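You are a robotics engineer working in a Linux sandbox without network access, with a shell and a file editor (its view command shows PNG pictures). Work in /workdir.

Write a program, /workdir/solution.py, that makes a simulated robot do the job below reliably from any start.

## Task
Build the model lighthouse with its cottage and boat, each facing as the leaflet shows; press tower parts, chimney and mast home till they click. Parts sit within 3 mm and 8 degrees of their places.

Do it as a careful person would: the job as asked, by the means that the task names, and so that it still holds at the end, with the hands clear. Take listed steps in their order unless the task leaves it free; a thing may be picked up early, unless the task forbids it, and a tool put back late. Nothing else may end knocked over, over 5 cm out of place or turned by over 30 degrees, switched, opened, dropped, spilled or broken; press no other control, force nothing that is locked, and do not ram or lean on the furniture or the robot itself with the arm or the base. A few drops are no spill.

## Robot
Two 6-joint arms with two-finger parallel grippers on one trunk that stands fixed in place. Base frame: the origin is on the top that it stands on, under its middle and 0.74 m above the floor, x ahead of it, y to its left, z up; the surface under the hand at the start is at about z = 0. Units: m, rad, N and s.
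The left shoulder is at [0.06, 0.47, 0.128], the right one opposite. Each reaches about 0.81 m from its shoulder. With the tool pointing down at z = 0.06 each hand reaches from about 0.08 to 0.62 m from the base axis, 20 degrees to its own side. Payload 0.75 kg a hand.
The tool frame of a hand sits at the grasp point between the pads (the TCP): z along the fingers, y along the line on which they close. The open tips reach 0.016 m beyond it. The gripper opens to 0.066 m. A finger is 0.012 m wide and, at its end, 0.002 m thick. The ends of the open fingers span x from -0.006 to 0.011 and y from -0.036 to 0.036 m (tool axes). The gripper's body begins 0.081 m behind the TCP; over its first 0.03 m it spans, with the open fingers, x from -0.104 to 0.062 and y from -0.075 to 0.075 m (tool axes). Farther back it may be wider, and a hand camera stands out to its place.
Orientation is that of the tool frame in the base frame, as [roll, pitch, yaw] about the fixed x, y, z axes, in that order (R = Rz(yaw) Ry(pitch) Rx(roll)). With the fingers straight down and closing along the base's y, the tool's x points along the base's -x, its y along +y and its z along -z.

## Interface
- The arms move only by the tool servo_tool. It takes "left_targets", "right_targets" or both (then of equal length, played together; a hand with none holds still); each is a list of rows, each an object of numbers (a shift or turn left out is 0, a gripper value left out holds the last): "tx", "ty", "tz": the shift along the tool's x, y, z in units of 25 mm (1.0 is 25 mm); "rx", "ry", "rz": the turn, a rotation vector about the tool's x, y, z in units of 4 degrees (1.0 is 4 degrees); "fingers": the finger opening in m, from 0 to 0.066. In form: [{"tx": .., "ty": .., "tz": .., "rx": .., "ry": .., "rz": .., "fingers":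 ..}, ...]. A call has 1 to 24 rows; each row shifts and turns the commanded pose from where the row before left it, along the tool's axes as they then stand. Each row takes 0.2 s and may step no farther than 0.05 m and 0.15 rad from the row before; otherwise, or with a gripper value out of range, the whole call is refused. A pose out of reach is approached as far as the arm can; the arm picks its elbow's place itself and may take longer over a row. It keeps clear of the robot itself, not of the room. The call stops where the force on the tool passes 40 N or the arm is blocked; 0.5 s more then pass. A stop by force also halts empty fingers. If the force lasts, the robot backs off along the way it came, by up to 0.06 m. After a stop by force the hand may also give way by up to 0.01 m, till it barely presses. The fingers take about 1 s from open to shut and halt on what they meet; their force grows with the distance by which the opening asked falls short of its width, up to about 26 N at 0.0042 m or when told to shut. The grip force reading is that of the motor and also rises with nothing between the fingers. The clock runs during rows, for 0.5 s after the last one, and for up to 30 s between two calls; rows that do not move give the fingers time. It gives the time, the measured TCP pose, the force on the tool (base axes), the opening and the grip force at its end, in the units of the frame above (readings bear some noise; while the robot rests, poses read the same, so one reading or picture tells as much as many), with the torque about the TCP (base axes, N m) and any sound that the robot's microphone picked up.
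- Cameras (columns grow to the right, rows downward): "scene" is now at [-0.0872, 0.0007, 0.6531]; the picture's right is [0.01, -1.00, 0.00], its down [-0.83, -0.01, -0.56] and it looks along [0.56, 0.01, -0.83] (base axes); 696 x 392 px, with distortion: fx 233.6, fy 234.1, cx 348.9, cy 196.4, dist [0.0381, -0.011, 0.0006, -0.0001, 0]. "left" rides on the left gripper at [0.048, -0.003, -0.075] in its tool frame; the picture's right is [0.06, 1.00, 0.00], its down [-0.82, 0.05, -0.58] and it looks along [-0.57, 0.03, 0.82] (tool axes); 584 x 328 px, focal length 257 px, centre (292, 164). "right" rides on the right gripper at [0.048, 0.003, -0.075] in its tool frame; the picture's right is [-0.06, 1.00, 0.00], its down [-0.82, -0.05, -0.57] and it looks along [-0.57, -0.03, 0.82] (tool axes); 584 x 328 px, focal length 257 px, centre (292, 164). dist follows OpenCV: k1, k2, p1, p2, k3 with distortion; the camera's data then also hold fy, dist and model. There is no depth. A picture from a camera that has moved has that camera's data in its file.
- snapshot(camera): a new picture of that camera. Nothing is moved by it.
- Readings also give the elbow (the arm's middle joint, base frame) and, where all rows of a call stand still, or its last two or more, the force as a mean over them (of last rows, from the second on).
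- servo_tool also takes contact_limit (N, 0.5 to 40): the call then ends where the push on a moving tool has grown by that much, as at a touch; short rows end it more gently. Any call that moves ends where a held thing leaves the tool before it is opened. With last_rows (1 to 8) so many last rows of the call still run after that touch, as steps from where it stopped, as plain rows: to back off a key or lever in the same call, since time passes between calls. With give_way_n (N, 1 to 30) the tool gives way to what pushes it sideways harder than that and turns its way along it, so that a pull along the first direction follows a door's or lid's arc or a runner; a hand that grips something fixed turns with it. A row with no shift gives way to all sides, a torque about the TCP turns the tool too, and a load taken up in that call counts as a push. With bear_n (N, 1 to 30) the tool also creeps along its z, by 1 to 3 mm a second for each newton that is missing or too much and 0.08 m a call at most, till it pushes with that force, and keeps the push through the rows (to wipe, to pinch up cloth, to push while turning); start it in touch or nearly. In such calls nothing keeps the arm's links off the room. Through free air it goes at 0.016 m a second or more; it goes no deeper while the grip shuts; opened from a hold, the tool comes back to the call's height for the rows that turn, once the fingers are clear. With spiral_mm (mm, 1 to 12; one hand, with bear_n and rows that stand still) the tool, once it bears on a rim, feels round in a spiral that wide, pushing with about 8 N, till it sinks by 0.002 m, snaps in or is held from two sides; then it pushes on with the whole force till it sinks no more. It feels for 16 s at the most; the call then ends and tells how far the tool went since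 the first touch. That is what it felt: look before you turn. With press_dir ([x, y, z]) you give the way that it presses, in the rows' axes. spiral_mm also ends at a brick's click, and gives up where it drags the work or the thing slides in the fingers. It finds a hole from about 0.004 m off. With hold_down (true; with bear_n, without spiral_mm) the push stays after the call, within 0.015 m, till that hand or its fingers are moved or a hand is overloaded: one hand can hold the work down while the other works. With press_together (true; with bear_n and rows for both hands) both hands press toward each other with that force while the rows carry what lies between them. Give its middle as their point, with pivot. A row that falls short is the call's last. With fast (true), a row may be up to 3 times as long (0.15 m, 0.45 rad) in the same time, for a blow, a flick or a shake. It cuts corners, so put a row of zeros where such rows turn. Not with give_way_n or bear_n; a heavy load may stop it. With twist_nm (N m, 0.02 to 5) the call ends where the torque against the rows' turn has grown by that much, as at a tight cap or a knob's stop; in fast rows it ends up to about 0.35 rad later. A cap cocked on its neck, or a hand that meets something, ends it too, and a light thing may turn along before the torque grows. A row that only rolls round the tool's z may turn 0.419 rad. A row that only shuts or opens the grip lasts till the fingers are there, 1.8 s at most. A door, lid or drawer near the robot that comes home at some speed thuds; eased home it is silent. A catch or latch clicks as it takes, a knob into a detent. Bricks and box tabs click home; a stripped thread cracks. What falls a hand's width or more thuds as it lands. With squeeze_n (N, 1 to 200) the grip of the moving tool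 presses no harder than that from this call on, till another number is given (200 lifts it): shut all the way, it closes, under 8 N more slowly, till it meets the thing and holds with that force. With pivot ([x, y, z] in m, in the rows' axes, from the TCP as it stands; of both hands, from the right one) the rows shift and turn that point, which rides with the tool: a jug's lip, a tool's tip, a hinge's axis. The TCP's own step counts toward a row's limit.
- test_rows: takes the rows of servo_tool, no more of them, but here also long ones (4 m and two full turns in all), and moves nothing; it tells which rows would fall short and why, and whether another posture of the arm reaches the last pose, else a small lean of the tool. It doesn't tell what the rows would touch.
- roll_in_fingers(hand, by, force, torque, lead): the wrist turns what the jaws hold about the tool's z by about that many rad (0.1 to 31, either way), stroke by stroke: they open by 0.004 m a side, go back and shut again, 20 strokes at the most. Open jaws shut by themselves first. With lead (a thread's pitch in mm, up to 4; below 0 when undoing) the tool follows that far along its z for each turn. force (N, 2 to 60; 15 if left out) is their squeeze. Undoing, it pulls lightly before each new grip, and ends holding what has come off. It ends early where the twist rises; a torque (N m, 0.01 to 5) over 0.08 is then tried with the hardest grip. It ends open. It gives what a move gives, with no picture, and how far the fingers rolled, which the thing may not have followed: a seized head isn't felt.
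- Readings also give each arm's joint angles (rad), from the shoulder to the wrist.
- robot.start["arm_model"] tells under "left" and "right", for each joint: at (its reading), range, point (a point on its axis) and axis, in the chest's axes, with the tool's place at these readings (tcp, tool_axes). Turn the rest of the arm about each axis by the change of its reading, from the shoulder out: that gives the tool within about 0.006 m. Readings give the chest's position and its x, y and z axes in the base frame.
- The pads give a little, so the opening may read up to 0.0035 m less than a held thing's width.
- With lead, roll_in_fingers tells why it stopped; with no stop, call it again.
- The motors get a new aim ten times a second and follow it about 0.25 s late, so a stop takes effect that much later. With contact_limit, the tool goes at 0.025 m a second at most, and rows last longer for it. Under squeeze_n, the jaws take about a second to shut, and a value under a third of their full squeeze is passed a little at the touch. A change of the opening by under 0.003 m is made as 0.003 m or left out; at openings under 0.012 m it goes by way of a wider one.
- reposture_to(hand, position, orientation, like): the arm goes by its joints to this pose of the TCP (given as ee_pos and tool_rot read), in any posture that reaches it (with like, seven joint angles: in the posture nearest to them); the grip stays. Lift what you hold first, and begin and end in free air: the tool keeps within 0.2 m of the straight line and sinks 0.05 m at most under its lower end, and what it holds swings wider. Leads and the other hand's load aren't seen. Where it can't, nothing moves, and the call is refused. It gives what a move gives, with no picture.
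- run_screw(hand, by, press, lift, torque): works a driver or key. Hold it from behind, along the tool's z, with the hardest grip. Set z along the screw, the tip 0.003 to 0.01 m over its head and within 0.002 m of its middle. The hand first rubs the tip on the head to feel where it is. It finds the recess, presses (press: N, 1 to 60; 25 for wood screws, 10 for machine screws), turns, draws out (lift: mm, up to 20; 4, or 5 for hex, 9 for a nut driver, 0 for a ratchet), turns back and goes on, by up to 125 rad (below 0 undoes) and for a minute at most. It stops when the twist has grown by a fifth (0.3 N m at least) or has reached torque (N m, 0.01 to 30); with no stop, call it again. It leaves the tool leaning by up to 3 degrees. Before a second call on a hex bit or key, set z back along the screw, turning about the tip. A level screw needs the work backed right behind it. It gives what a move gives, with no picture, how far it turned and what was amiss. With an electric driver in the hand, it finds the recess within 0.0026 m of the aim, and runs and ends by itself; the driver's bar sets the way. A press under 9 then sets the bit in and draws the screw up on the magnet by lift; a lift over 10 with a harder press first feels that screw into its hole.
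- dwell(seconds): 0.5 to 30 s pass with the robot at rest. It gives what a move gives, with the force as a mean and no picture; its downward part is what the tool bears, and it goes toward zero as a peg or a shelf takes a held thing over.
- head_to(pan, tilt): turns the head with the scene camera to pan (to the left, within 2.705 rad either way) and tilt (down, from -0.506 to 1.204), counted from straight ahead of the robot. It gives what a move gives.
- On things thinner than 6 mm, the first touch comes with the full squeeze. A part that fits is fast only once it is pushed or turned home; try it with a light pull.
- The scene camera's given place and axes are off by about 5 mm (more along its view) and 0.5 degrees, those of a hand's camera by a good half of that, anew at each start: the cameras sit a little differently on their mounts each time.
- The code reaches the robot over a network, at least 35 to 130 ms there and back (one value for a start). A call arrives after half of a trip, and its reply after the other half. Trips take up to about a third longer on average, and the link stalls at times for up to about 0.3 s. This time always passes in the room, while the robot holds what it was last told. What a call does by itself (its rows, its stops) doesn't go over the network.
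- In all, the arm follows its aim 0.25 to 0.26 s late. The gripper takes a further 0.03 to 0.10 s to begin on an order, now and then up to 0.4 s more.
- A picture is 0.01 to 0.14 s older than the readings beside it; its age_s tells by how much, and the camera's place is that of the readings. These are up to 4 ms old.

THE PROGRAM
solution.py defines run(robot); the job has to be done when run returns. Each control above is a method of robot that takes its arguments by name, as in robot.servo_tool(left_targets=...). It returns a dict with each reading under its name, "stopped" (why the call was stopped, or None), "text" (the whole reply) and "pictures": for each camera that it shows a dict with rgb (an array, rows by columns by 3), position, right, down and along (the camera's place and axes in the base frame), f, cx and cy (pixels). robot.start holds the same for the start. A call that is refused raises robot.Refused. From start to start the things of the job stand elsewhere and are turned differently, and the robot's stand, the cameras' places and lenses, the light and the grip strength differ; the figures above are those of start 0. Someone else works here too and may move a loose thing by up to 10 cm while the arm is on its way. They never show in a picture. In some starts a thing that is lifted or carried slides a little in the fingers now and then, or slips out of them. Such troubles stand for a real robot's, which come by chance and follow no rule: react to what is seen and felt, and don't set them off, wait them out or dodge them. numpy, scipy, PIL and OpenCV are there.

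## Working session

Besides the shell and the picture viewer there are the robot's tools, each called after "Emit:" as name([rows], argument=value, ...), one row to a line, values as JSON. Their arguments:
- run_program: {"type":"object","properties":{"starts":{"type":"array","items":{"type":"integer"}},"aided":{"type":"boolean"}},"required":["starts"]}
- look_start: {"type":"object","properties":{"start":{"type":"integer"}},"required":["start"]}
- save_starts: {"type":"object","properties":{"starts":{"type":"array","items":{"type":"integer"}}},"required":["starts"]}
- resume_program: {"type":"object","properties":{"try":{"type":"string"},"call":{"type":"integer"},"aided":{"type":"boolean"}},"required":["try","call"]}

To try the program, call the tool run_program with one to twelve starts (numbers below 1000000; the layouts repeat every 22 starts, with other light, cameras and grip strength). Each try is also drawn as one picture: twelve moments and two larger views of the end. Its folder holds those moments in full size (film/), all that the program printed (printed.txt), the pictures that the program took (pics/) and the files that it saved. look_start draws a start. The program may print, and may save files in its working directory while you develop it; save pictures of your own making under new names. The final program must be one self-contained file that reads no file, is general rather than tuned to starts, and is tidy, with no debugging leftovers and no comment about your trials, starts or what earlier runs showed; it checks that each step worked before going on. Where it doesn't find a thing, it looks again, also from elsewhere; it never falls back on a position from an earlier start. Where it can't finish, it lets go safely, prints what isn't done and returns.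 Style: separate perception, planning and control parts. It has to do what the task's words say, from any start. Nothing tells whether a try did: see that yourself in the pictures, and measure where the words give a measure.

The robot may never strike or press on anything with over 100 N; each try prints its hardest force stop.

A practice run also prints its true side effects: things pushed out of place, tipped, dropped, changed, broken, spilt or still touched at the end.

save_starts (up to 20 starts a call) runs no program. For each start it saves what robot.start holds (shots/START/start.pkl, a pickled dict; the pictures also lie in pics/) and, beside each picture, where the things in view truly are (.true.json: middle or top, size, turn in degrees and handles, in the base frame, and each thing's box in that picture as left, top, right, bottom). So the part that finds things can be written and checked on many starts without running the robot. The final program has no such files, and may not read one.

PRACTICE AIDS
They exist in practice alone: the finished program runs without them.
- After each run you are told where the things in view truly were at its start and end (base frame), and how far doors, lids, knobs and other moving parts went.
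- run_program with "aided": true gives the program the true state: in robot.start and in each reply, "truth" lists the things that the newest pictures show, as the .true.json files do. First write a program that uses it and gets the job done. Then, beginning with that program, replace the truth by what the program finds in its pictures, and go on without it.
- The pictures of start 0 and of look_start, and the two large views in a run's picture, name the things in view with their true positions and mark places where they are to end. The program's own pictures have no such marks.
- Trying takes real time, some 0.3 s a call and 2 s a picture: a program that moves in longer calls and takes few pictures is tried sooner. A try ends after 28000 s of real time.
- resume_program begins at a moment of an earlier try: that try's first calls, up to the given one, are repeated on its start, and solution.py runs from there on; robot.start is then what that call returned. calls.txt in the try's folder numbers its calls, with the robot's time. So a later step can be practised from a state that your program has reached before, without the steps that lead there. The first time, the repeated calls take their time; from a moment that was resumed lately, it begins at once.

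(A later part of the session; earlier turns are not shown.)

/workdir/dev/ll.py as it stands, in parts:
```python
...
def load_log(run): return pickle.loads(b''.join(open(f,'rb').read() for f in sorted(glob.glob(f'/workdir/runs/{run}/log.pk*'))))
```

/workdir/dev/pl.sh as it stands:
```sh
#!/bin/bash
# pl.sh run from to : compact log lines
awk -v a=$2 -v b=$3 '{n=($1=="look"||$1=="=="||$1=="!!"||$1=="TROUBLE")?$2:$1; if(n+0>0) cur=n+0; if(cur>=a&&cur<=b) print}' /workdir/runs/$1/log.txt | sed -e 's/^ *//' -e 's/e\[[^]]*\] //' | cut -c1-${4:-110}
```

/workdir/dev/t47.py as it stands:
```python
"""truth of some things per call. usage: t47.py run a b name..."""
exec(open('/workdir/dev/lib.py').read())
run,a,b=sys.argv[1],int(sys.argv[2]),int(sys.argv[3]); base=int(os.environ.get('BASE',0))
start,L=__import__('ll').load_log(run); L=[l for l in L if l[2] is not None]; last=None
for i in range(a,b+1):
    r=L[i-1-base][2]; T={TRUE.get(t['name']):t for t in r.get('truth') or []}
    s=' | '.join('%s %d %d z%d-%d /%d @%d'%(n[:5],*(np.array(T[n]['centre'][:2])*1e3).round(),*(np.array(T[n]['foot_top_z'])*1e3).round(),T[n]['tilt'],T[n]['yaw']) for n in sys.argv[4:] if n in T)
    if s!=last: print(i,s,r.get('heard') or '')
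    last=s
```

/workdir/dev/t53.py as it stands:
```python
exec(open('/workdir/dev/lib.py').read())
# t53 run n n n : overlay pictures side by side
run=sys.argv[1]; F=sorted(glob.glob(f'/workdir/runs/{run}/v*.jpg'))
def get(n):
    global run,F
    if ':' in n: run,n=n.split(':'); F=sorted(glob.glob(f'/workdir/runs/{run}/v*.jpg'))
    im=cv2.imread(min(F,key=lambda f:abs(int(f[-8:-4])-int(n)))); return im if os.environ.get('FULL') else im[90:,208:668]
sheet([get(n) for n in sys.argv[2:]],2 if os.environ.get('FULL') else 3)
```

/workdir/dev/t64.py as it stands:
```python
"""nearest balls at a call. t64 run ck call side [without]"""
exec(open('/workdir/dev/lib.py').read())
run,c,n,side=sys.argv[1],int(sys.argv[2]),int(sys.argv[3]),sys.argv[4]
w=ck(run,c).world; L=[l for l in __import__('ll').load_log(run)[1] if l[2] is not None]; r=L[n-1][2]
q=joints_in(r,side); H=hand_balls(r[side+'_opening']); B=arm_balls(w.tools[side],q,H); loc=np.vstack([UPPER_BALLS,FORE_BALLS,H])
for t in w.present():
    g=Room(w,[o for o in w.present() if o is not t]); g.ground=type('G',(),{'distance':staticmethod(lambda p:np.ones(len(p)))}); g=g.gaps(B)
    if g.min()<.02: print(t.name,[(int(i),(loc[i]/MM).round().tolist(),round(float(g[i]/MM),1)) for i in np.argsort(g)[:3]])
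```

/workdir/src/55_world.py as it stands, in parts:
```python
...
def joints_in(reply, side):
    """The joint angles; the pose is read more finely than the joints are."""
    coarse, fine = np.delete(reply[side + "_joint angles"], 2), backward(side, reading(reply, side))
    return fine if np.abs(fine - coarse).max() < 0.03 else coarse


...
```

```bash
cd /workdir; for s in 20 31 39; do grep -A28 "pick wheelhouse.*w27" runs/038_start$s/log.txt | grep "==\|grip" | head -3; done; for s in 20 39 35 1; do echo "# $s"; grep -B400 "TROUBLE.*in the way" runs/038_start$s/log.txt | awk '/^==/{h=$0} /look/{l=$0} /TROUBLE.*in the way/{print h; print substr(l,length(l)-60); print p2; print p1; print $0} {p2=p1; p1=$0}' | cut -c1-140; done; grep -B6 -A1 "!!.*force" runs/038_start31/log.txt | cut -c1-160
```

```text
== 1632 pick wheelhouse right exact w27 lean 35 at [0.387 0.106 0.024] q [ 1.14  0.87  1.01 -0.35  0.68  0.51]
    1635 grip e[-4.9 -2.4 2.4] lag -2 -18 -3 4 -3 0 F 9 -0 7 op 43.0 
    1655 grip e[0.1 -0.1 -1.5] lag 0 -8 -5 10 0 -13 F 0 3 4 op 25.5 
== 1220 pick wheelhouse right exact w27 lean 35 at [0.365 0.117 0.024] q [ 1.04  0.87  1.01  0.27  0.68 -0.44]
    1223 grip e[-4.3 -2.1 2.3] lag 0 -19 -2 -1 -2 -2 F 7 -0 3 op 42.7 
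    1245 grip e[-0.3 0.8 -1.3] lag 11 -31 4 2 -8 0 F 8 11 -0 op 24.5 
# 20
== 1242 pick boat left exact w5 lean -30 at [0.488 0.316 0.029] q [ 0.6   0.53  1.6  -0.65  1.17 -1.19]
4 l wheel 0.90 boat 0.78  err[1.0 2.1 -1.8] yaw -1 tilt 90/90
    1255 creep e[0.2 0.2 0.2] lag -4 -5 0 -2 -4 0 F -3 2 4 op 21.5 
    1256 creep e[0.7 -0.2 4.5] lag -7 0 3 2 -12 6 F 1 -4 15 op 22.0 
TROUBLE 1257 something is in the way of the left hand
== 1308 pick boat left exact w5 lean -40 at [0.492 0.315 0.027] q [ 0.65  0.62  1.51 -0.77  1.32 -1.03]
9 l wheel 0.89 boat 0.79  err[1.6 2.0 -2.4] yaw -1 tilt 90/90
    1321 creep e[0.2 -0.0 3.9] lag -6 -1 3 0 -13 9 F -0 -3 10 op 22.2 
    1322 creep e[1.2 -0.7 8.3] lag -10 7 7 10 -24 14 F -2 -3 19 op 22.5 
TROUBLE 1323 something is in the way of the left hand
== 1339 pick boat left exact w5 lean -30 at [0.495 0.317 0.029] q [ 0.59  0.59  1.48 -0.61  1.28 -1.1 ]
0 l wheel 0.88 boat 0.83  err[1.2 1.7 -2.4] yaw -1 tilt 90/90
    1352 creep e[0.2 0.0 3.9] lag -6 0 1 -3 -10 3 F -5 1 9 op 22.0 
    1353 creep e[1.7 -0.8 8.3] lag -10 8 8 7 -20 7 F -4 -1 19 op 22.5 
TROUBLE 1354 something is in the way of the left hand
== 1369 pick boat left exact w5 lean -40 at [0.497 0.315 0.028] q [ 0.64  0.68  1.39 -0.72  1.43 -0.97]
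0 l wheel 0.88 boat 0.78  err[0.9 2.1 -2.1] yaw -0 tilt 90/90
    1382 creep e[1.0 -0.2 2.9] lag -3 -5 9 -6 -13 6 F -0 -2 7 op 21.0 
    1383 creep e[1.4 -0.7 7.0] lag -10 3 8 10 -18 9 F 1 -5 16 op 21.5 
TROUBLE 1384 something is in the way of the left hand
# 39
== 1172 set_down cottage left exact w34 lean 45 at [ 0.599 -0.018  0.022] q [ 0.67  1.1   0.64  0.43  0.69 -0.65]
176 l cotta 0.70 islan 0.91  err[-1.3 0.0 0.6] yaw 0 tilt 7/7
  look 1176 l cotta 0.70 islan 0.91  err[-1.3 0.0 0.6] yaw 0 tilt 7/7
    1177 creep e[0.0 -1.3 -2.0] lag 1 -32 27 2 -22 -6 F -11 8 1 op 32.9 
TROUBLE 1178 something is in the way of the left hand
# 35
== 1090 pick chimney left pinch w21 lean 47 at [0.663 0.163 0.023] q [ 0.29  1.03  0.79  0.82  0.94 -1.3 ]
  look 1106 l ft 0.95 chimn 0.80  err[0.6 2.5 0.3] tilt 90/90
    1109 creep e[2.4 2.2 3.3] lag 11 7 -7 -17 6 -3 F 13 -1 11 op 37.3 
    1110 creep e[2.1 3.3 2.3] lag 15 11 -12 -18 9 -7 F -14 6 10 op 37.0 
TROUBLE 1111 something is in the way of the left hand
# 1
== 913 pick chimney left exact w13 lean -35 at [0.411 0.086 0.017] q [0.64 0.85 1.07 0.5  1.51 1.03]
ok 931 l islan 0.82 chimn 0.95  err[-0.3 0.1 -0.8] tilt 90/90
    933 creep e[1.3 -0.4 3.7] lag 4 8 -9 -3 6 27 F -12 10 8 op 29.0 
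    934 creep e[1.3 -0.4 3.7] lag 6 11 -7 -7 5 38 F -4 6 10 op 29.0 
TROUBLE 935 something is in the way of the left hand
    1484 press21 e[0.5 0.4 -0.5] lag 0 32 33 0 1 -22 F -4 -2 21 op 11.3  rel[1.4 1.2 -0.2] tilt 1.2
    1485 press24 e[-0.5 0.2 -0.3] lag -2 42 37 2 22 -30 F -1 -1 22 op 11.3  rel[0.9 1.4 -0.5] tilt 1.4
    1486 press27 e[1.2 0.7 -1.1] lag -1 46 38 2 16 -37 F 13 12 31 op 11.3  rel[2.2 2.2 -1.5] tilt 1.4
    1487 press27 e[0.1 0.2 -0.2] lag -2 47 37 0 23 -36 F -3 -2 25 op 11.3  rel[2.3 2.4 -1.7] tilt 1.5
    1488 press27 e[-0.2 -0.0 -0.0] lag -3 48 38 0 29 -36 F 12 12 28 op 11.3  rel[2.1 2.4 -1.7] tilt 1.5
    1489 press27 e[-0.8 -0.6 0.2] lag -4 47 42 0 23 -37 F -8 -5 22 op 11.3  rel[1.1 1.7 -1.6] tilt 1.6
  !! 1490 stopped in row 2 (right hand): the force on the tool passed its limit at 40 N (the readings are from after the stop); the commanded pose is now the me
TROUBLE 1490 stopped in row 2 (right hand): the force on the tool passed its limit at 40 N (the readings are from after the stop); the commanded pose is now the
```

```bash
cd /workdir; python3 dev/sm.py 038_start20 | awk '$1>1150' | cut -c1-200; cd dev; python3 t47.py 038_start20 1170 1245 boat | head -20; python3 t53.py 038_start20 1201 1254 1319 1380 1411
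```

```text
  1161 back off  
  1168 search ['boat']  
  1177 examine boat   0.61 0.70 True err[-0.1 3.1 -0.4] yaw -0 tilt 90/90
  1184 boat L20 pinch > DOWN 18  
  1235 examine boat   0.68 0.62 True err[0.7 2.6 -2.1] yaw -1 tilt 90/90
  1242 boat L-30   [T1257 something is in the way of the left hand]
  1257 back off  
  1264 examine boat   0.66 0.69 True err[0.0 1.4 -2.6] yaw -1 tilt 90/90
  1272 boat L55   boat@1290:.15! [T1290 the boat isn't where it was]
  1290 back off  
  1297 search ['boat']  
  1301 examine boat   0.57 0.62 True err[1.3 2.1 -2.6] yaw -1 tilt 90/90
  1308 boat L-40   [T1323 something is in the way of the left hand]
  1323 back off  
  1330 examine boat   0.65 0.70 True err[0.8 1.3 -2.8] yaw -1 tilt 90/90
  1339 boat L-30   [T1354 something is in the way of the left hand]
  1354 back off  
  1361 examine boat   0.64 0.69 True err[0.6 1.9 -2.3] yaw -0 tilt 90/90
  1369 boat L-40   [T1384 something is in the way of the left hand]
  1384 back off  
  1391 examine boat   0.64 0.76 True err[0.3 2.0 -2.9] yaw -0 tilt 90/89
  1400 boat L50 > DOWN -40  
  1452 examine boat   0.63 m2948 True err[0.4 2.3 -1.9] yaw -1 tilt 0/0
  1457 boat L20 > DOWN 20  
  1506 examine boat   0.65 m3046 True err[-0.1 2.5 -1.8] yaw -1 tilt 0/0
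  1510 boat R45 > 45 x1 p9 
  1571 inspect boat   True [0.6 -1.6 0.4 | -1.3 -0.7 -0.5] [0.6 -1.6 0.4 | -1.3 -0.7 -0.5]
  1580 wheelhouse L20 > DOWN 20  
  1628 examine wheelhouse   0.71 True err[-0.7 2.4 -1.9] yaw 89 tilt 0/0
  1632 wheelhouse R35 > 35 x1 p9 
  1689 inspect wheelhouse   True [-0.2 -0.4 0.6 | 0.8 -0.8 1.1] [-0.2 -0.4 0.6 | 0.8 -0.8 1.1]
  1698 mast L25 > DOWN 25  
  1746 examine mast   0.61 True err[-0.3 0.3 -1.8] tilt 0/0
  1750 mast R55 > 54 x1 p6  islan@1770:.25 snap
  1803 review  
1170 boat 442 132 z0-28 /90 @26 
1203 boat 438 130 z0-29 /89 @0 
1204 boat 437 131 z1-30 /89 @0 
1205 boat 438 131 z7-36 /89 @0 
1206 boat 438 130 z16-45 /89 @0 
1207 boat 439 128 z23-53 /88 @0 
1208 boat 427 130 z72-101 /89 @0 
1210 boat 474 340 z77-105 /89 @-26 
1211 boat 474 340 z78-106 /89 @-26 
1213 boat 474 341 z62-91 /89 @-25 
1214 boat 478 341 z51-80 /89 @-25 
1215 boat 479 340 z37-66 /89 @-25 
1216 boat 480 338 z23-52 /89 @-25 
1217 boat 481 337 z18-47 /89 @-25 
1218 boat 480 338 z13-42 /89 @-25 
1219 boat 479 337 z8-37 /89 @-26 
1221 boat 480 336 z8-37 /89 @-26 
1222 boat 481 336 z7-36 /89 @-26 
1224 boat 480 337 z4-33 /89 @-25 
1229 boat 480 337 z4-33 /88 @-26 
```

View /workdir/pics/a.png

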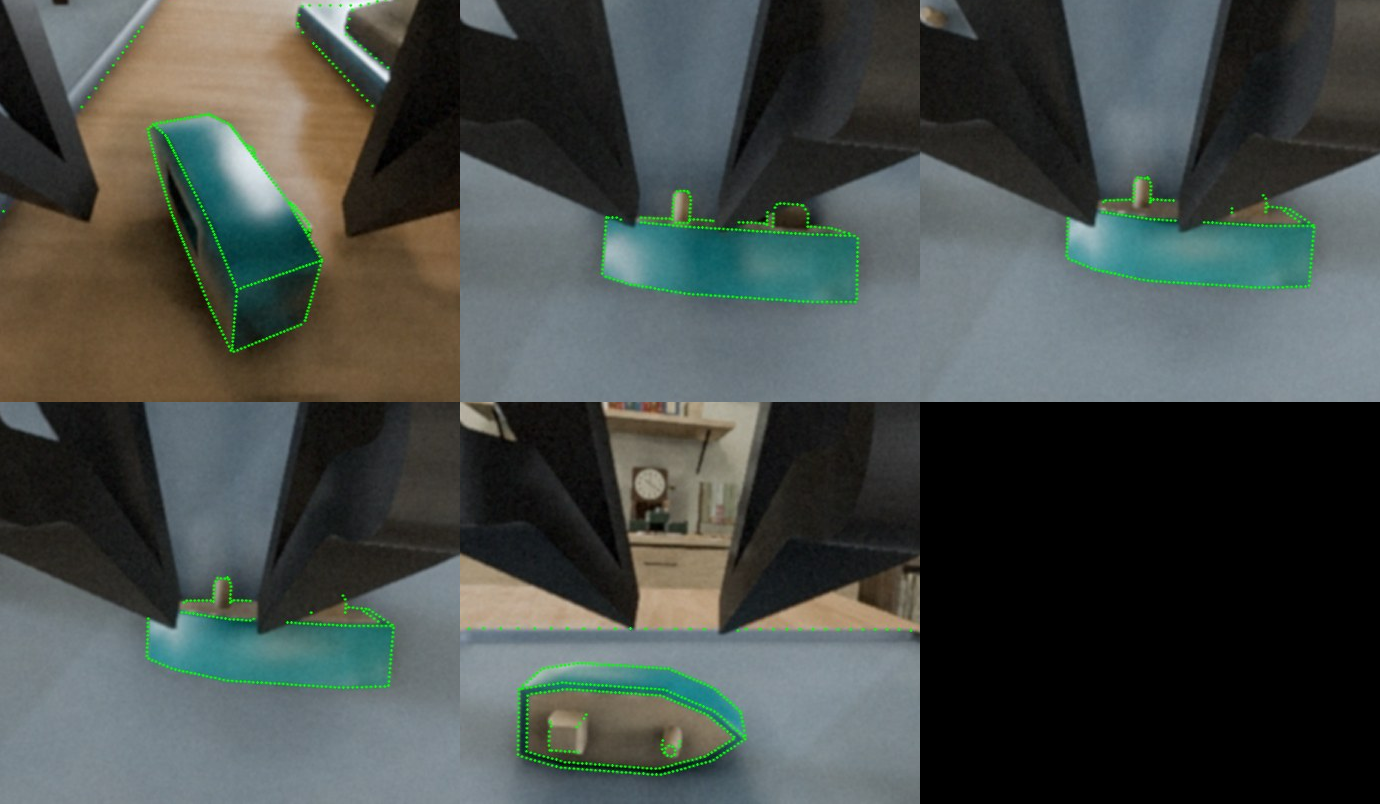

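```bash
cd /workdir; bash dev/pl.sh 038_start39 1174 1182 | cut -c1-130; cd dev; python3 t64.py 038_start1 913 934 left;  python3 t64.py 038_start35 1090 1110 left; python3 t64.py 038_start39 1172 1178 left; cd ..;  python3 dev/sm.py 038_start39 | head -12 | cut -c1-200; python3 dev/sm.py 038_start4 | head -12 | cut -c1-200; cd dev; python3 t53.py 038_start1 931 038_start35:1106 038_start39:1176
```

```text
1175 travel lag 1 -6 -17 1 -2 2 F -17 12 -0 op 32.9 
look 1176 l cotta 0.70 islan 0.91  err[-1.3 0.0 0.6] yaw 0 tilt 7/7
1177 creep lag 1 -32 27 2 -22 -6 F -11 8 1 op 32.9 
TROUBLE 1178 something is in the way of the left hand
== 1178 back off
1179 cmd lag 0 -19 -23 0 3 2 F 8 -6 -1 op 32.9 
1180 grip lag 0 -19 -26 -1 5 2 F 10 -8 -1 op 32.9 
== 1181 set_down cottage left exact w34 lean 39 at [0.575 0.045 0.029] q [ 0.62  0.85  1.06  0.46  0.64 -0.76]
island [(64, [-7.0, -28.0, -20.0, 4.0], 3.7), (65, [-8.0, -32.0, -31.0, 6.0], 7.6), (58, [-3.0, -20.0, 0.0, 4.0], 7.9)]
chimney [(34, [-2.0, 16.0, 15.0, 1.0], 6.9), (35, [-2.0, 17.0, 9.0, 2.0], 8.0), (23, [8.0, 16.0, 15.0, 1.0], 8.8)]
roof [(22, [0.0, -57.0, -98.0, 26.0], 3.7), (55, [15.0, -36.0, -43.0, 6.0], 15.8), (51, [10.0, -28.0, -65.0, 16.0], 18.5)]
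first tray [(45, [8.0, -20.0, 15.0, 1.0], 2.5), (56, [-2.0, -20.0, 15.0, 1.0], 4.9), (46, [8.0, -21.0, 9.0, 2.0], 5.1)]
chimney [(23, [8.0, 20.0, 15.0, 1.0], 8.2), (34, [-2.0, 20.0, 15.0, 1.0], 9.1), (24, [8.0, 21.0, 9.0, 2.0], 10.4)]
cottage [(39, [-6.0, 27.0, -45.0, 12.0], -3.3), (61, [-6.0, -27.0, -45.0, 12.0], 0.5), (40, [-6.0, 30.0, -65.0, 16.0], 1.9)]
wide white ring [(22, [0.0, -57.0, -98.0, 26.0], 6.0), (20, [0.0, -22.0, -105.0, 32.0], 32.0), (7, [0.0, 0.0, 55.0, 45.0], 40.0)]
narrow red ring [(22, [0.0, -57.0, -98.0, 26.0], 8.2), (20, [0.0, -22.0, -105.0, 32.0], 33.7), (7, [0.0, 0.0, 55.0, 45.0], 40.0)]
# 038_start39
  2 survey_table  
  38 examine boat   0.60 m4945 True err[-1.5 1.7 -0.5] yaw -0 tilt 0/0
  43 examine foot   0.80 m-0 0.74 m-0 m2537 True err[0.9 -1.7 0.3] yaw -1 tilt 0/0
  57 foot R30 > 30 x6 p0  [T196 the foot doesn't go onto its peg]
  196 back off  
  203 set_down foot right exact w56 lean 61  
  228 examine foot   0.69 m-0 0.74 m-0 m2690 True err[-5.5 -4.7 0.3] yaw -1 tilt 0/0
  238 foot R35 > 35 x9 p12  snap
  397 wrr R30 > 32 x2 p12  holde@409:.19 foot@434:.36 snap
  472 wwr R30 > 30 x1 p27  snap
  537 nrr R30 > 30 x1 p0 
# 038_start4
  2 survey_table  
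  38 examine gallery   0.53 0.56 True err[-3.9 -3.5 -0.5] tilt 0/0
  45 examine mast   0.78 True err[1.7 0.8 -0.1] tilt 0/0
  50 examine foot   0.72 m-0 0.68 m-0 m2865 True err[-2.5 -3.4 0.3] yaw -1 tilt 0/0
  64 foot R25 > 25 x8 p0  islan@104:.35 islan@108:.28 islan@136:.26 islan@140:.26 islan@199:.39 [T237 the foot doesn't go onto its peg]
  237 back off  
  244 set_down foot right exact w56 lean 51  
  265 examine foot   0.60 m790 0.60 m3598 True err[0.7 -0.2 0.4] yaw -1 tilt 0/0
  275 foot R40 > 39 x1 p9  snap
  337 wrr R30 > 30 x1 p6  holde@344:.39 snap
  389 wwr R30 > 30 x1 p27  snap
```

View /workdir/pics/a.png

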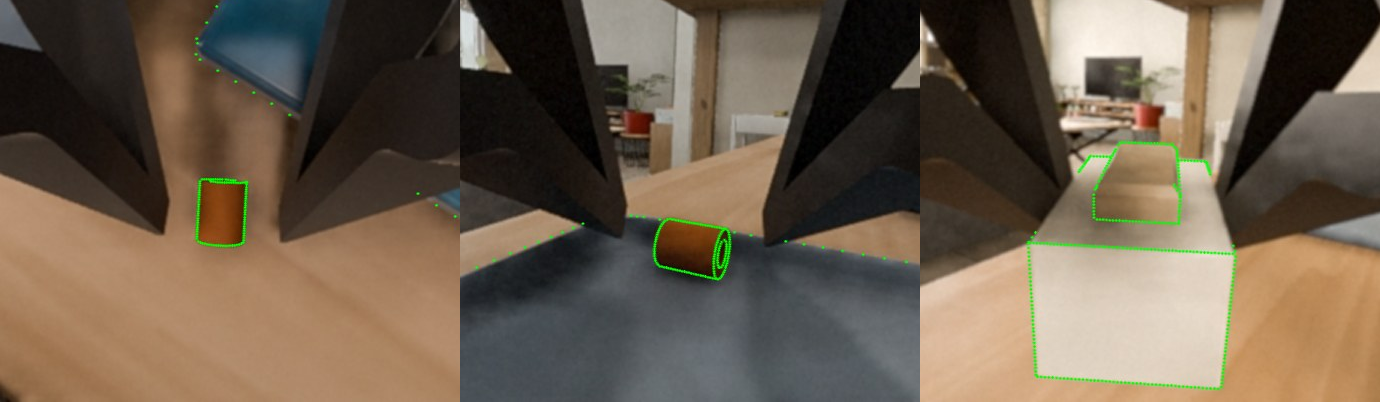

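```bash
cd /workdir/dev; cat > t71.py <<'EOF'
exec(open('/workdir/dev/lib.py').read())
L=[l for l in __import__('ll').load_log(sys.argv[1])[1] if l[2] is not None]; s=sys.argv[4]
for n in range(int(sys.argv[2]),int(sys.argv[3])+1):
    nm,k,r=L[n-1]
    if nm!='snapshot': print(n,nm,len(k.get(s+'_targets',[])),joints_in(r,s).round(3),r[s+'_ee_pos'],r[s+'_contact_force'])
EOF
python3 t71.py 038_start39 1175 1180 left; cd ..; bash dev/pl.sh 038_start4 84 130 | cut -c1-150;  bash dev/pl.sh 038_start39 78 125 | grep look | cut -c1-150; cd dev; FULL=1 python3 t53.py 038_start4 99 104 108 038_start39:92
```

```text
1175 reposture_to 0 [ 0.659  0.92   0.758  0.412  0.746 -0.636] [0.5845, -0.0051, 0.0915] [-16.7, 12.2, -0.1]
1177 servo_tool 5 [ 0.672  1.131  0.322  0.276  1.055 -0.479] [0.5879, -0.0104, 0.0825] [-10.8, 8.5, 0.7]
1178 servo_tool 5 [ 0.673  1.166  0.316  0.276  1.03  -0.485] [0.5899, -0.0124, 0.0629] [3.7, -2.6, 2.8]
1179 servo_tool 1 [ 0.674  1.166  0.333  0.277  1.026 -0.488] [0.5883, -0.0117, 0.0563] [8.1, -6.3, -1.4]
1180 servo_tool 2 [ 0.674  1.166  0.336  0.278  1.025 -0.487] [0.5881, -0.0117, 0.0554] [9.7, -8.0, -0.7]
84 creep lag 3 -15 4 -4 -2 0 F 2 2 1 op 66.0 
85 creep lag 1 -25 -2 -1 2 1 F 5 3 -2 op 66.0 
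86 creep lag 0 -26 -7 0 5 2 F 11 8 -3 op 66.0 
87 creep lag 0 -27 -12 1 9 2 F 2 1 -4 op 66.0 
88 creep lag -1 -29 -12 1 1 2 F -3 -3 -4 op 66.0 
89 grip lag -1 -29 -12 -1 3 -2 F 5 4 -0 op 55.4 
90 creep lag -1 -38 -13 -3 2 -7 F 1 1 -3 op 55.4 
91 creep lag -2 -34 -14 -3 2 -4 F 2 2 -7 op 55.4 
92 creep lag -2 -37 -11 -3 3 -5 F 0 1 -7 op 55.4 
93 creep lag -3 -39 -14 -4 6 -4 F -0 1 -6 op 55.4 
look 95 r foot 0.75  err[-2.8 -3.6 -0.3] yaw 5 tilt 0/0
== 95 fit foot right exact w56 lean 25 at [0.472 0.021 0.054] q [ 0.84  0.86  0.87  0.17  0.99 -0.52]
98 travel lag 1 -7 -17 5 1 0 F -11 -12 -2 op 55.4 
look 99 r foot 0.62 islan 0.71  err[0.2 -2.2 0.4] yaw 4 tilt 0/0
100 creep lag 0 -9 -14 3 -2 0 F -13 -14 -2 op 55.4  rel[-5.8 -10.7 50.4] tilt 0.0
101 creep lag 1 -10 -12 0 -7 5 F -14 -14 -2 op 55.4  rel[-3.4 -8.2 41.5] tilt 0.2
102 creep lag 4 -3 -24 -1 0 4 F -12 -14 -2 op 55.4  rel[-1.1 -5.7 32.7] tilt 0.1
103 creep lag 2 -1 -32 -2 4 0 F -12 -15 -0 op 55.4  rel[-1.4 -0.3 22.8] tilt 0.2
look 104 r foot 0.74 islan 0.35  err[0.4 -2.7 1.0] yaw 5 tilt 0/0
105 creep lag 0 -3 -26 4 -2 -5 F -13 -15 -1 op 55.4  rel[-1.0 0.0 21.3] tilt 0.3
106 creep lag -1 -5 -20 2 -6 1 F -13 -14 0 op 55.4  rel[-1.2 1.1 19.0] tilt 0.1
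107 creep lag -2 -7 -11 2 -4 4 F -5 -4 2 op 55.4  rel[0.8 2.5 18.4] tilt 0.5
look 108 r foot 0.74 islan 0.28  err[0.0 -2.0 0.5] yaw 4 tilt 1/0
109 lower0 lag -3 -8 -12 5 2 -1 F -11 -12 -0 op 55.4  rel[0.5 2.1 13.2] tilt 0.2
110 lower0 lag -2 -4 -16 0 7 1 F -7 -6 1 op 55.4  rel[0.4 1.0 10.4] tilt 0.2
111 lower0 lag -2 -3 -12 0 4 0 F -9 -8 1 op 55.4  rel[0.3 1.0 10.4] tilt 0.3
112 lower3 lag -1 -2 -1 0 -4 1 F -13 -14 4 op 55.4  rel[0.7 1.3 10.3] tilt 0.5
113 lower6 lag 0 8 0 -5 5 1 F -2 -2 10 op 55.4  rel[1.6 2.0 9.9] tilt 0.3
114 lower9 lag -1 17 -4 -7 14 2 F 8 9 15 op 55.4  rel[1.6 2.1 9.9] tilt 0.2
look 115 r foot 0.76  err[0.2 -2.0 0.1] yaw 5 tilt 1/1
116 lift lag -2 -33 -16 2 7 -1 F 4 4 -5 op 55.4  rel[-0.8 -1.0 9.1] tilt 1.4
117 lift lag -2 -35 -11 3 -4 0 F -3 -3 -6 op 55.4  rel[-1.6 -2.0 10.7] tilt 1.7
118 lift lag -2 -43 -8 3 -8 0 F -2 0 -7 op 55.4  rel[-1.7 -2.0 11.2] tilt 1.8
119 lift lag -1 -43 -7 3 -8 1 F 8 9 -5 op 55.4  rel[-1.2 -2.3 11.2] tilt 1.8
120 lift lag -1 -40 -9 1 2 5 F 17 20 -1 op 55.4  rel[0.6 -0.4 16.9] tilt 0.8
121 lower0 lag 0 -9 -14 0 2 2 F -13 -14 -0 op 55.4  rel[-0.7 -1.3 10.5] tilt 1.3
122 lower0 lag 0 -13 2 0 -10 2 F -14 -16 -0 op 55.4  rel[-0.4 -1.0 8.5] tilt 1.7
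123 lower0 lag 0 -2 2 0 -10 3 F 4 4 12 op 55.4  rel[-0.4 -1.0 8.4] tilt 1.7
124 lower3 lag -1 2 0 0 -1 8 F -12 -14 6 op 55.4  rel[-0.2 0.3 7.8] tilt 1.4
125 lower6 lag -1 9 1 -2 2 9 F -1 -1 12 op 55.4  rel[-0.2 0.4 7.7] tilt 1.3
126 lower9 lag -1 15 1 -6 7 10 F -10 -10 11 op 55.4  rel[-0.2 0.5 7.7] tilt 1.2
look 127 r foot 0.71  err[-0.3 -2.7 0.6] yaw 4 tilt 7/7
128 lift lag -3 -37 -5 3 0 8 F 19 20 -1 op 55.4  rel[-0.8 -1.0 9.0] tilt 7.0
129 lift lag -3 -37 -5 3 0 8 F 18 19 0 op 55.4  rel[-0.8 -1.0 9.0] tilt 7.0
130 lift lag -3 -43 -5 2 0 10 F 1 3 -8 op 55.4  rel[-0.8 -1.0 9.0] tilt 7.0
look 85 r foot 0.75  err[0.2 -1.3 0.2] yaw -1 tilt 0/0
look 89 r foot 0.84 islan 0.84  err[-1.1 -0.5 0.2] yaw 2 tilt 0/0
look 94 r foot 0.82 islan 0.86  err[-1.4 -1.2 0.3] yaw 2 tilt 1/0
look 98 r foot 0.79 islan 0.58  err[-1.2 -0.7 0.9] yaw 2 tilt 0/0
look 103 r foot 0.78  err[-1.0 -1.4 1.0] yaw 3 tilt 11/11
look 112 r foot 0.87 islan 0.83  err[-1.1 -1.2 0.5] yaw 4 tilt 6/6
look 116 r foot 0.84 islan 0.73  err[-0.4 -1.1 1.2] yaw 4 tilt 1/0
look 123 r foot 0.87  err[-0.2 -0.7 0.0] yaw 4 tilt 2/1
```

View /workdir/pics/a.png

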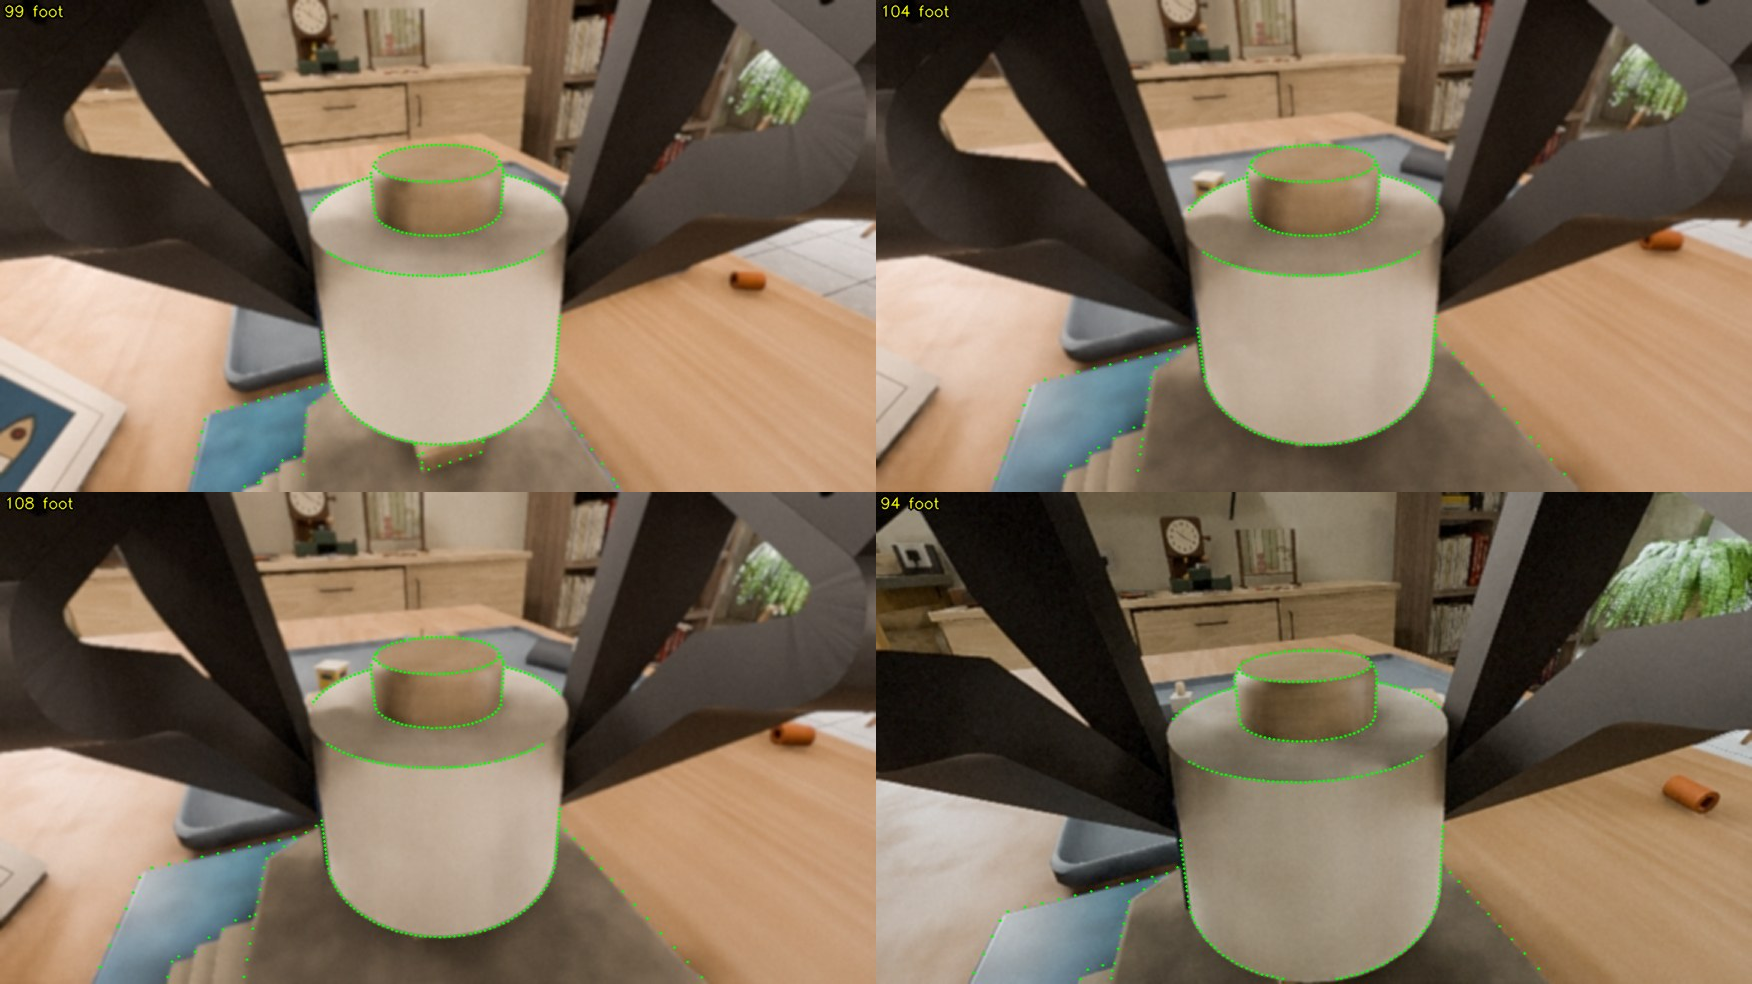

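```bash
cd /workdir; for d in runs/03[78]_start*; do echo -n "${d#runs/} "; awk '/^== .* (pick|fit) wide red/{exit} /^== .* pick foot/{p=1; printf "| pick "} /^== .* fit foot/{printf "fit "} /^== .* (exam|set_d)/{p=0} p&&/look.*yaw/{match($0,/yaw -?[0-9]+/); printf "%s ", substr($0,RSTART+4,RLENGTH-4)}' $d/log.txt | cut -c1-150; echo; done | grep -v '^$'; cd dev; python3 t47.py 038_start4 83 100 foot | awk '{printf "%s:%s ",$1,$NF}'; echo;  python3 t47.py 038_start39 74 116 foot | awk '{printf "%s:%s ",$1,$NF}'
```

```text
037_start12 | pick 0 0 0 0 1 fit 1 1 1 
037_start13 | pick -2 -1 -1 -0 -1 fit -0 0 -1 
037_start14 | pick 1 1 1 1 1 fit 0 1 1 
037_start15 | pick -0 -0 -0 -0 -0 fit -3 | pick -1 -1 -1 -1 -1 fit -1 -1 | pick 2 2 2 2 2 fit 2 | pick 1 1 1 1 2 | pick -1 -1 -1 -1 | pick -1 -1 -1 -1 -1 fit -2 -
037_start16 | pick -1 -1 -1 -1 -2 fit -2 -2 -2 
037_start17 | pick 5 5 5 5 5 fit 5 5 5 5 5 5 5 7 6 | pick 2 2 3 3 3 fit 3 4 4 2 1 1 2 3 4 -2 | pick -3 -3 -3 -3 -4 | pick 7 1 -0 -1 -1 fit -2 -2 -2 
037_start18 | pick 1 1 1 1 | pick -2 -2 -2 -2 -2 fit -2 -2 -2 
037_start19 | pick 1 1 1 1 1 fit 1 1 1 
037_start20 | pick -2 -2 -2 -2 -1 fit -1 -1 -1 
037_start21 | pick 1 1 1 1 -2 fit -2 -2 -1 
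037_start4 | pick -5 -5 -5 -5 -4 fit -5 -5 -5 -4 -4 -2 -2 -6 -5 | pick -1 -1 1 1 | pick -1 0 1 1 2 fit 2 3 2 
037_start9 | pick -1 -3 -4 -4 -5 fit -5 -5 -5 0 | pick 0 1 -4 -4 
038_start1 | pick -1 -1 -1 -1 -1 fit -2 -1 -1 -1 
038_start15 | pick -1 -1 -1 -1 -0 fit -0 -1 -1 -1 -1 
038_start2 | pick -2 -2 | pick 0 0 0 0 0 fit 0 0 1 0 
038_start20 | pick -2 -2 -2 -2 -3 fit -3 -3 -3 -3 -3 
038_start3 | pick -1 -1 -1 -1 -1 fit 0 -0 0 0 
038_start31 | pick -3 -4 -4 -5 -3 fit -3 -3 -2 -2 
038_start35 | pick -0 -0 -0 -0 -1 fit 0 -0 -0 0 
038_start39 | pick -1 -1 -1 -1 -1 fit 2 2 2 3 4 4 4 3 3 3 3 4 4 4 4 | pick -1 -1 3 3 4 fit 4 4 4 4 4 3 3 3 3 3 -0 -0 0 -0 -0 0 
038_start4 | pick 4 4 4 4 5 fit 4 5 4 5 4 4 4 4 6 6 6 7 6 8 9 8 9 | pick -1 1 1 1 1 fit 2 2 2 1 
038_start40 | pick 0 0 0 0 1 fit 0 0 0 0 
038_start5 | pick 0 0 0 0 -0 fit 1 0 -0 -0 
038_start6 | pick -25 -25 -25 -25 -25 | pick 0 0 0 0 0 fit 0 0 -0 -0 
83:@73 89:@73 90:@72 91:@73 92:@73 93:@73 94:@73 95:@73 96:@-173 97:@-97 98:@-97 100:@-97 
74:@76 79:@75 80:@75 81:@75 82:@75 83:@76 84:@76 86:@159 87:@-95 88:@-95 90:@-95 91:@-95 92:@-95 93:@-95 95:@-95 96:@-95 97:@-95 99:@-95 100:@-95 101:@-95 102:@-95 106:@-95 108:@-95 109:@-96 110:@-95 111:@-97 112:@-97 113:@-97 114:@-97 115:@-97 
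```

```bash
cd /workdir; for r in 038_start4 038_start39 037_start17 037_start9; do echo $r; awk '/^== .* examine foot/{p=1} /^== .* fit foot/{exit} p&&/look|recog|facing|examined/' runs/$r/log.txt | sed -E 's/ (r|l) .*(foot [0-9.]+| err)/ \2/; s/ tilt.*//; s/err\[.*\]//' | tr -s ' \n' ' '; echo; done; cat dev/t53.py
```

```text
038_start4
 look 55 yaw -1 recognised 0.72 True facings best 0 margin -0 look 59 yaw 47 recognised 0.68 True facings best 1 margin -0 look 64 yaw -8 facings best 1 margin 2865 examined True yaw -1 look 70 yaw 4 look 73 yaw 4 look 77 yaw 4 look 82 yaw 4 look 95 yaw 5 
038_start39
 look 48 yaw 44 recognised 0.80 True facings best 1 margin -0 look 52 yaw 109 recognised 0.74 True facings best 1 margin -0 look 57 yaw -51 facings best 9 margin 2537 examined True yaw -1 look 63 yaw -1 look 66 yaw -1 look 70 yaw -1 look 75 yaw -1 look 85 yaw -1 
037_start17
 look 48 yaw 4 recognised 0.72 True facings best 32 margin -0 look 52 yaw -67 recognised 0.67 True facings best 45 margin 2251 examined True yaw -0 look 58 yaw 5 look 61 yaw 5 look 65 yaw 5 look 70 yaw 5 look 79 yaw 5 
037_start9
 look 41 yaw 179 recognised 0.66 True facings best 25 margin 628 look 44 yaw -2 recognised 0.64 True facings best 52 margin 3509 examined True yaw -1 look 48 yaw -1 look 51 yaw -3 look 55 yaw -4 look 60 yaw -4 look 72 yaw -5 
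exec(open('/workdir/dev/lib.py').read())
# t53 run n n n : overlay pictures side by side
run=sys.argv[1]; F=sorted(glob.glob(f'/workdir/runs/{run}/v*.jpg'))
def get(n):
    global run,F
    if ':' in n: run,n=n.split(':'); F=sorted(glob.glob(f'/workdir/runs/{run}/v*.jpg'))
    im=cv2.imread(min(F,key=lambda f:abs(int(f[-8:-4])-int(n)))); return im if os.environ.get('FULL') else im[90:,208:668]
sheet([get(n) for n in sys.argv[2:]],2 if os.environ.get('FULL') else 3)
```

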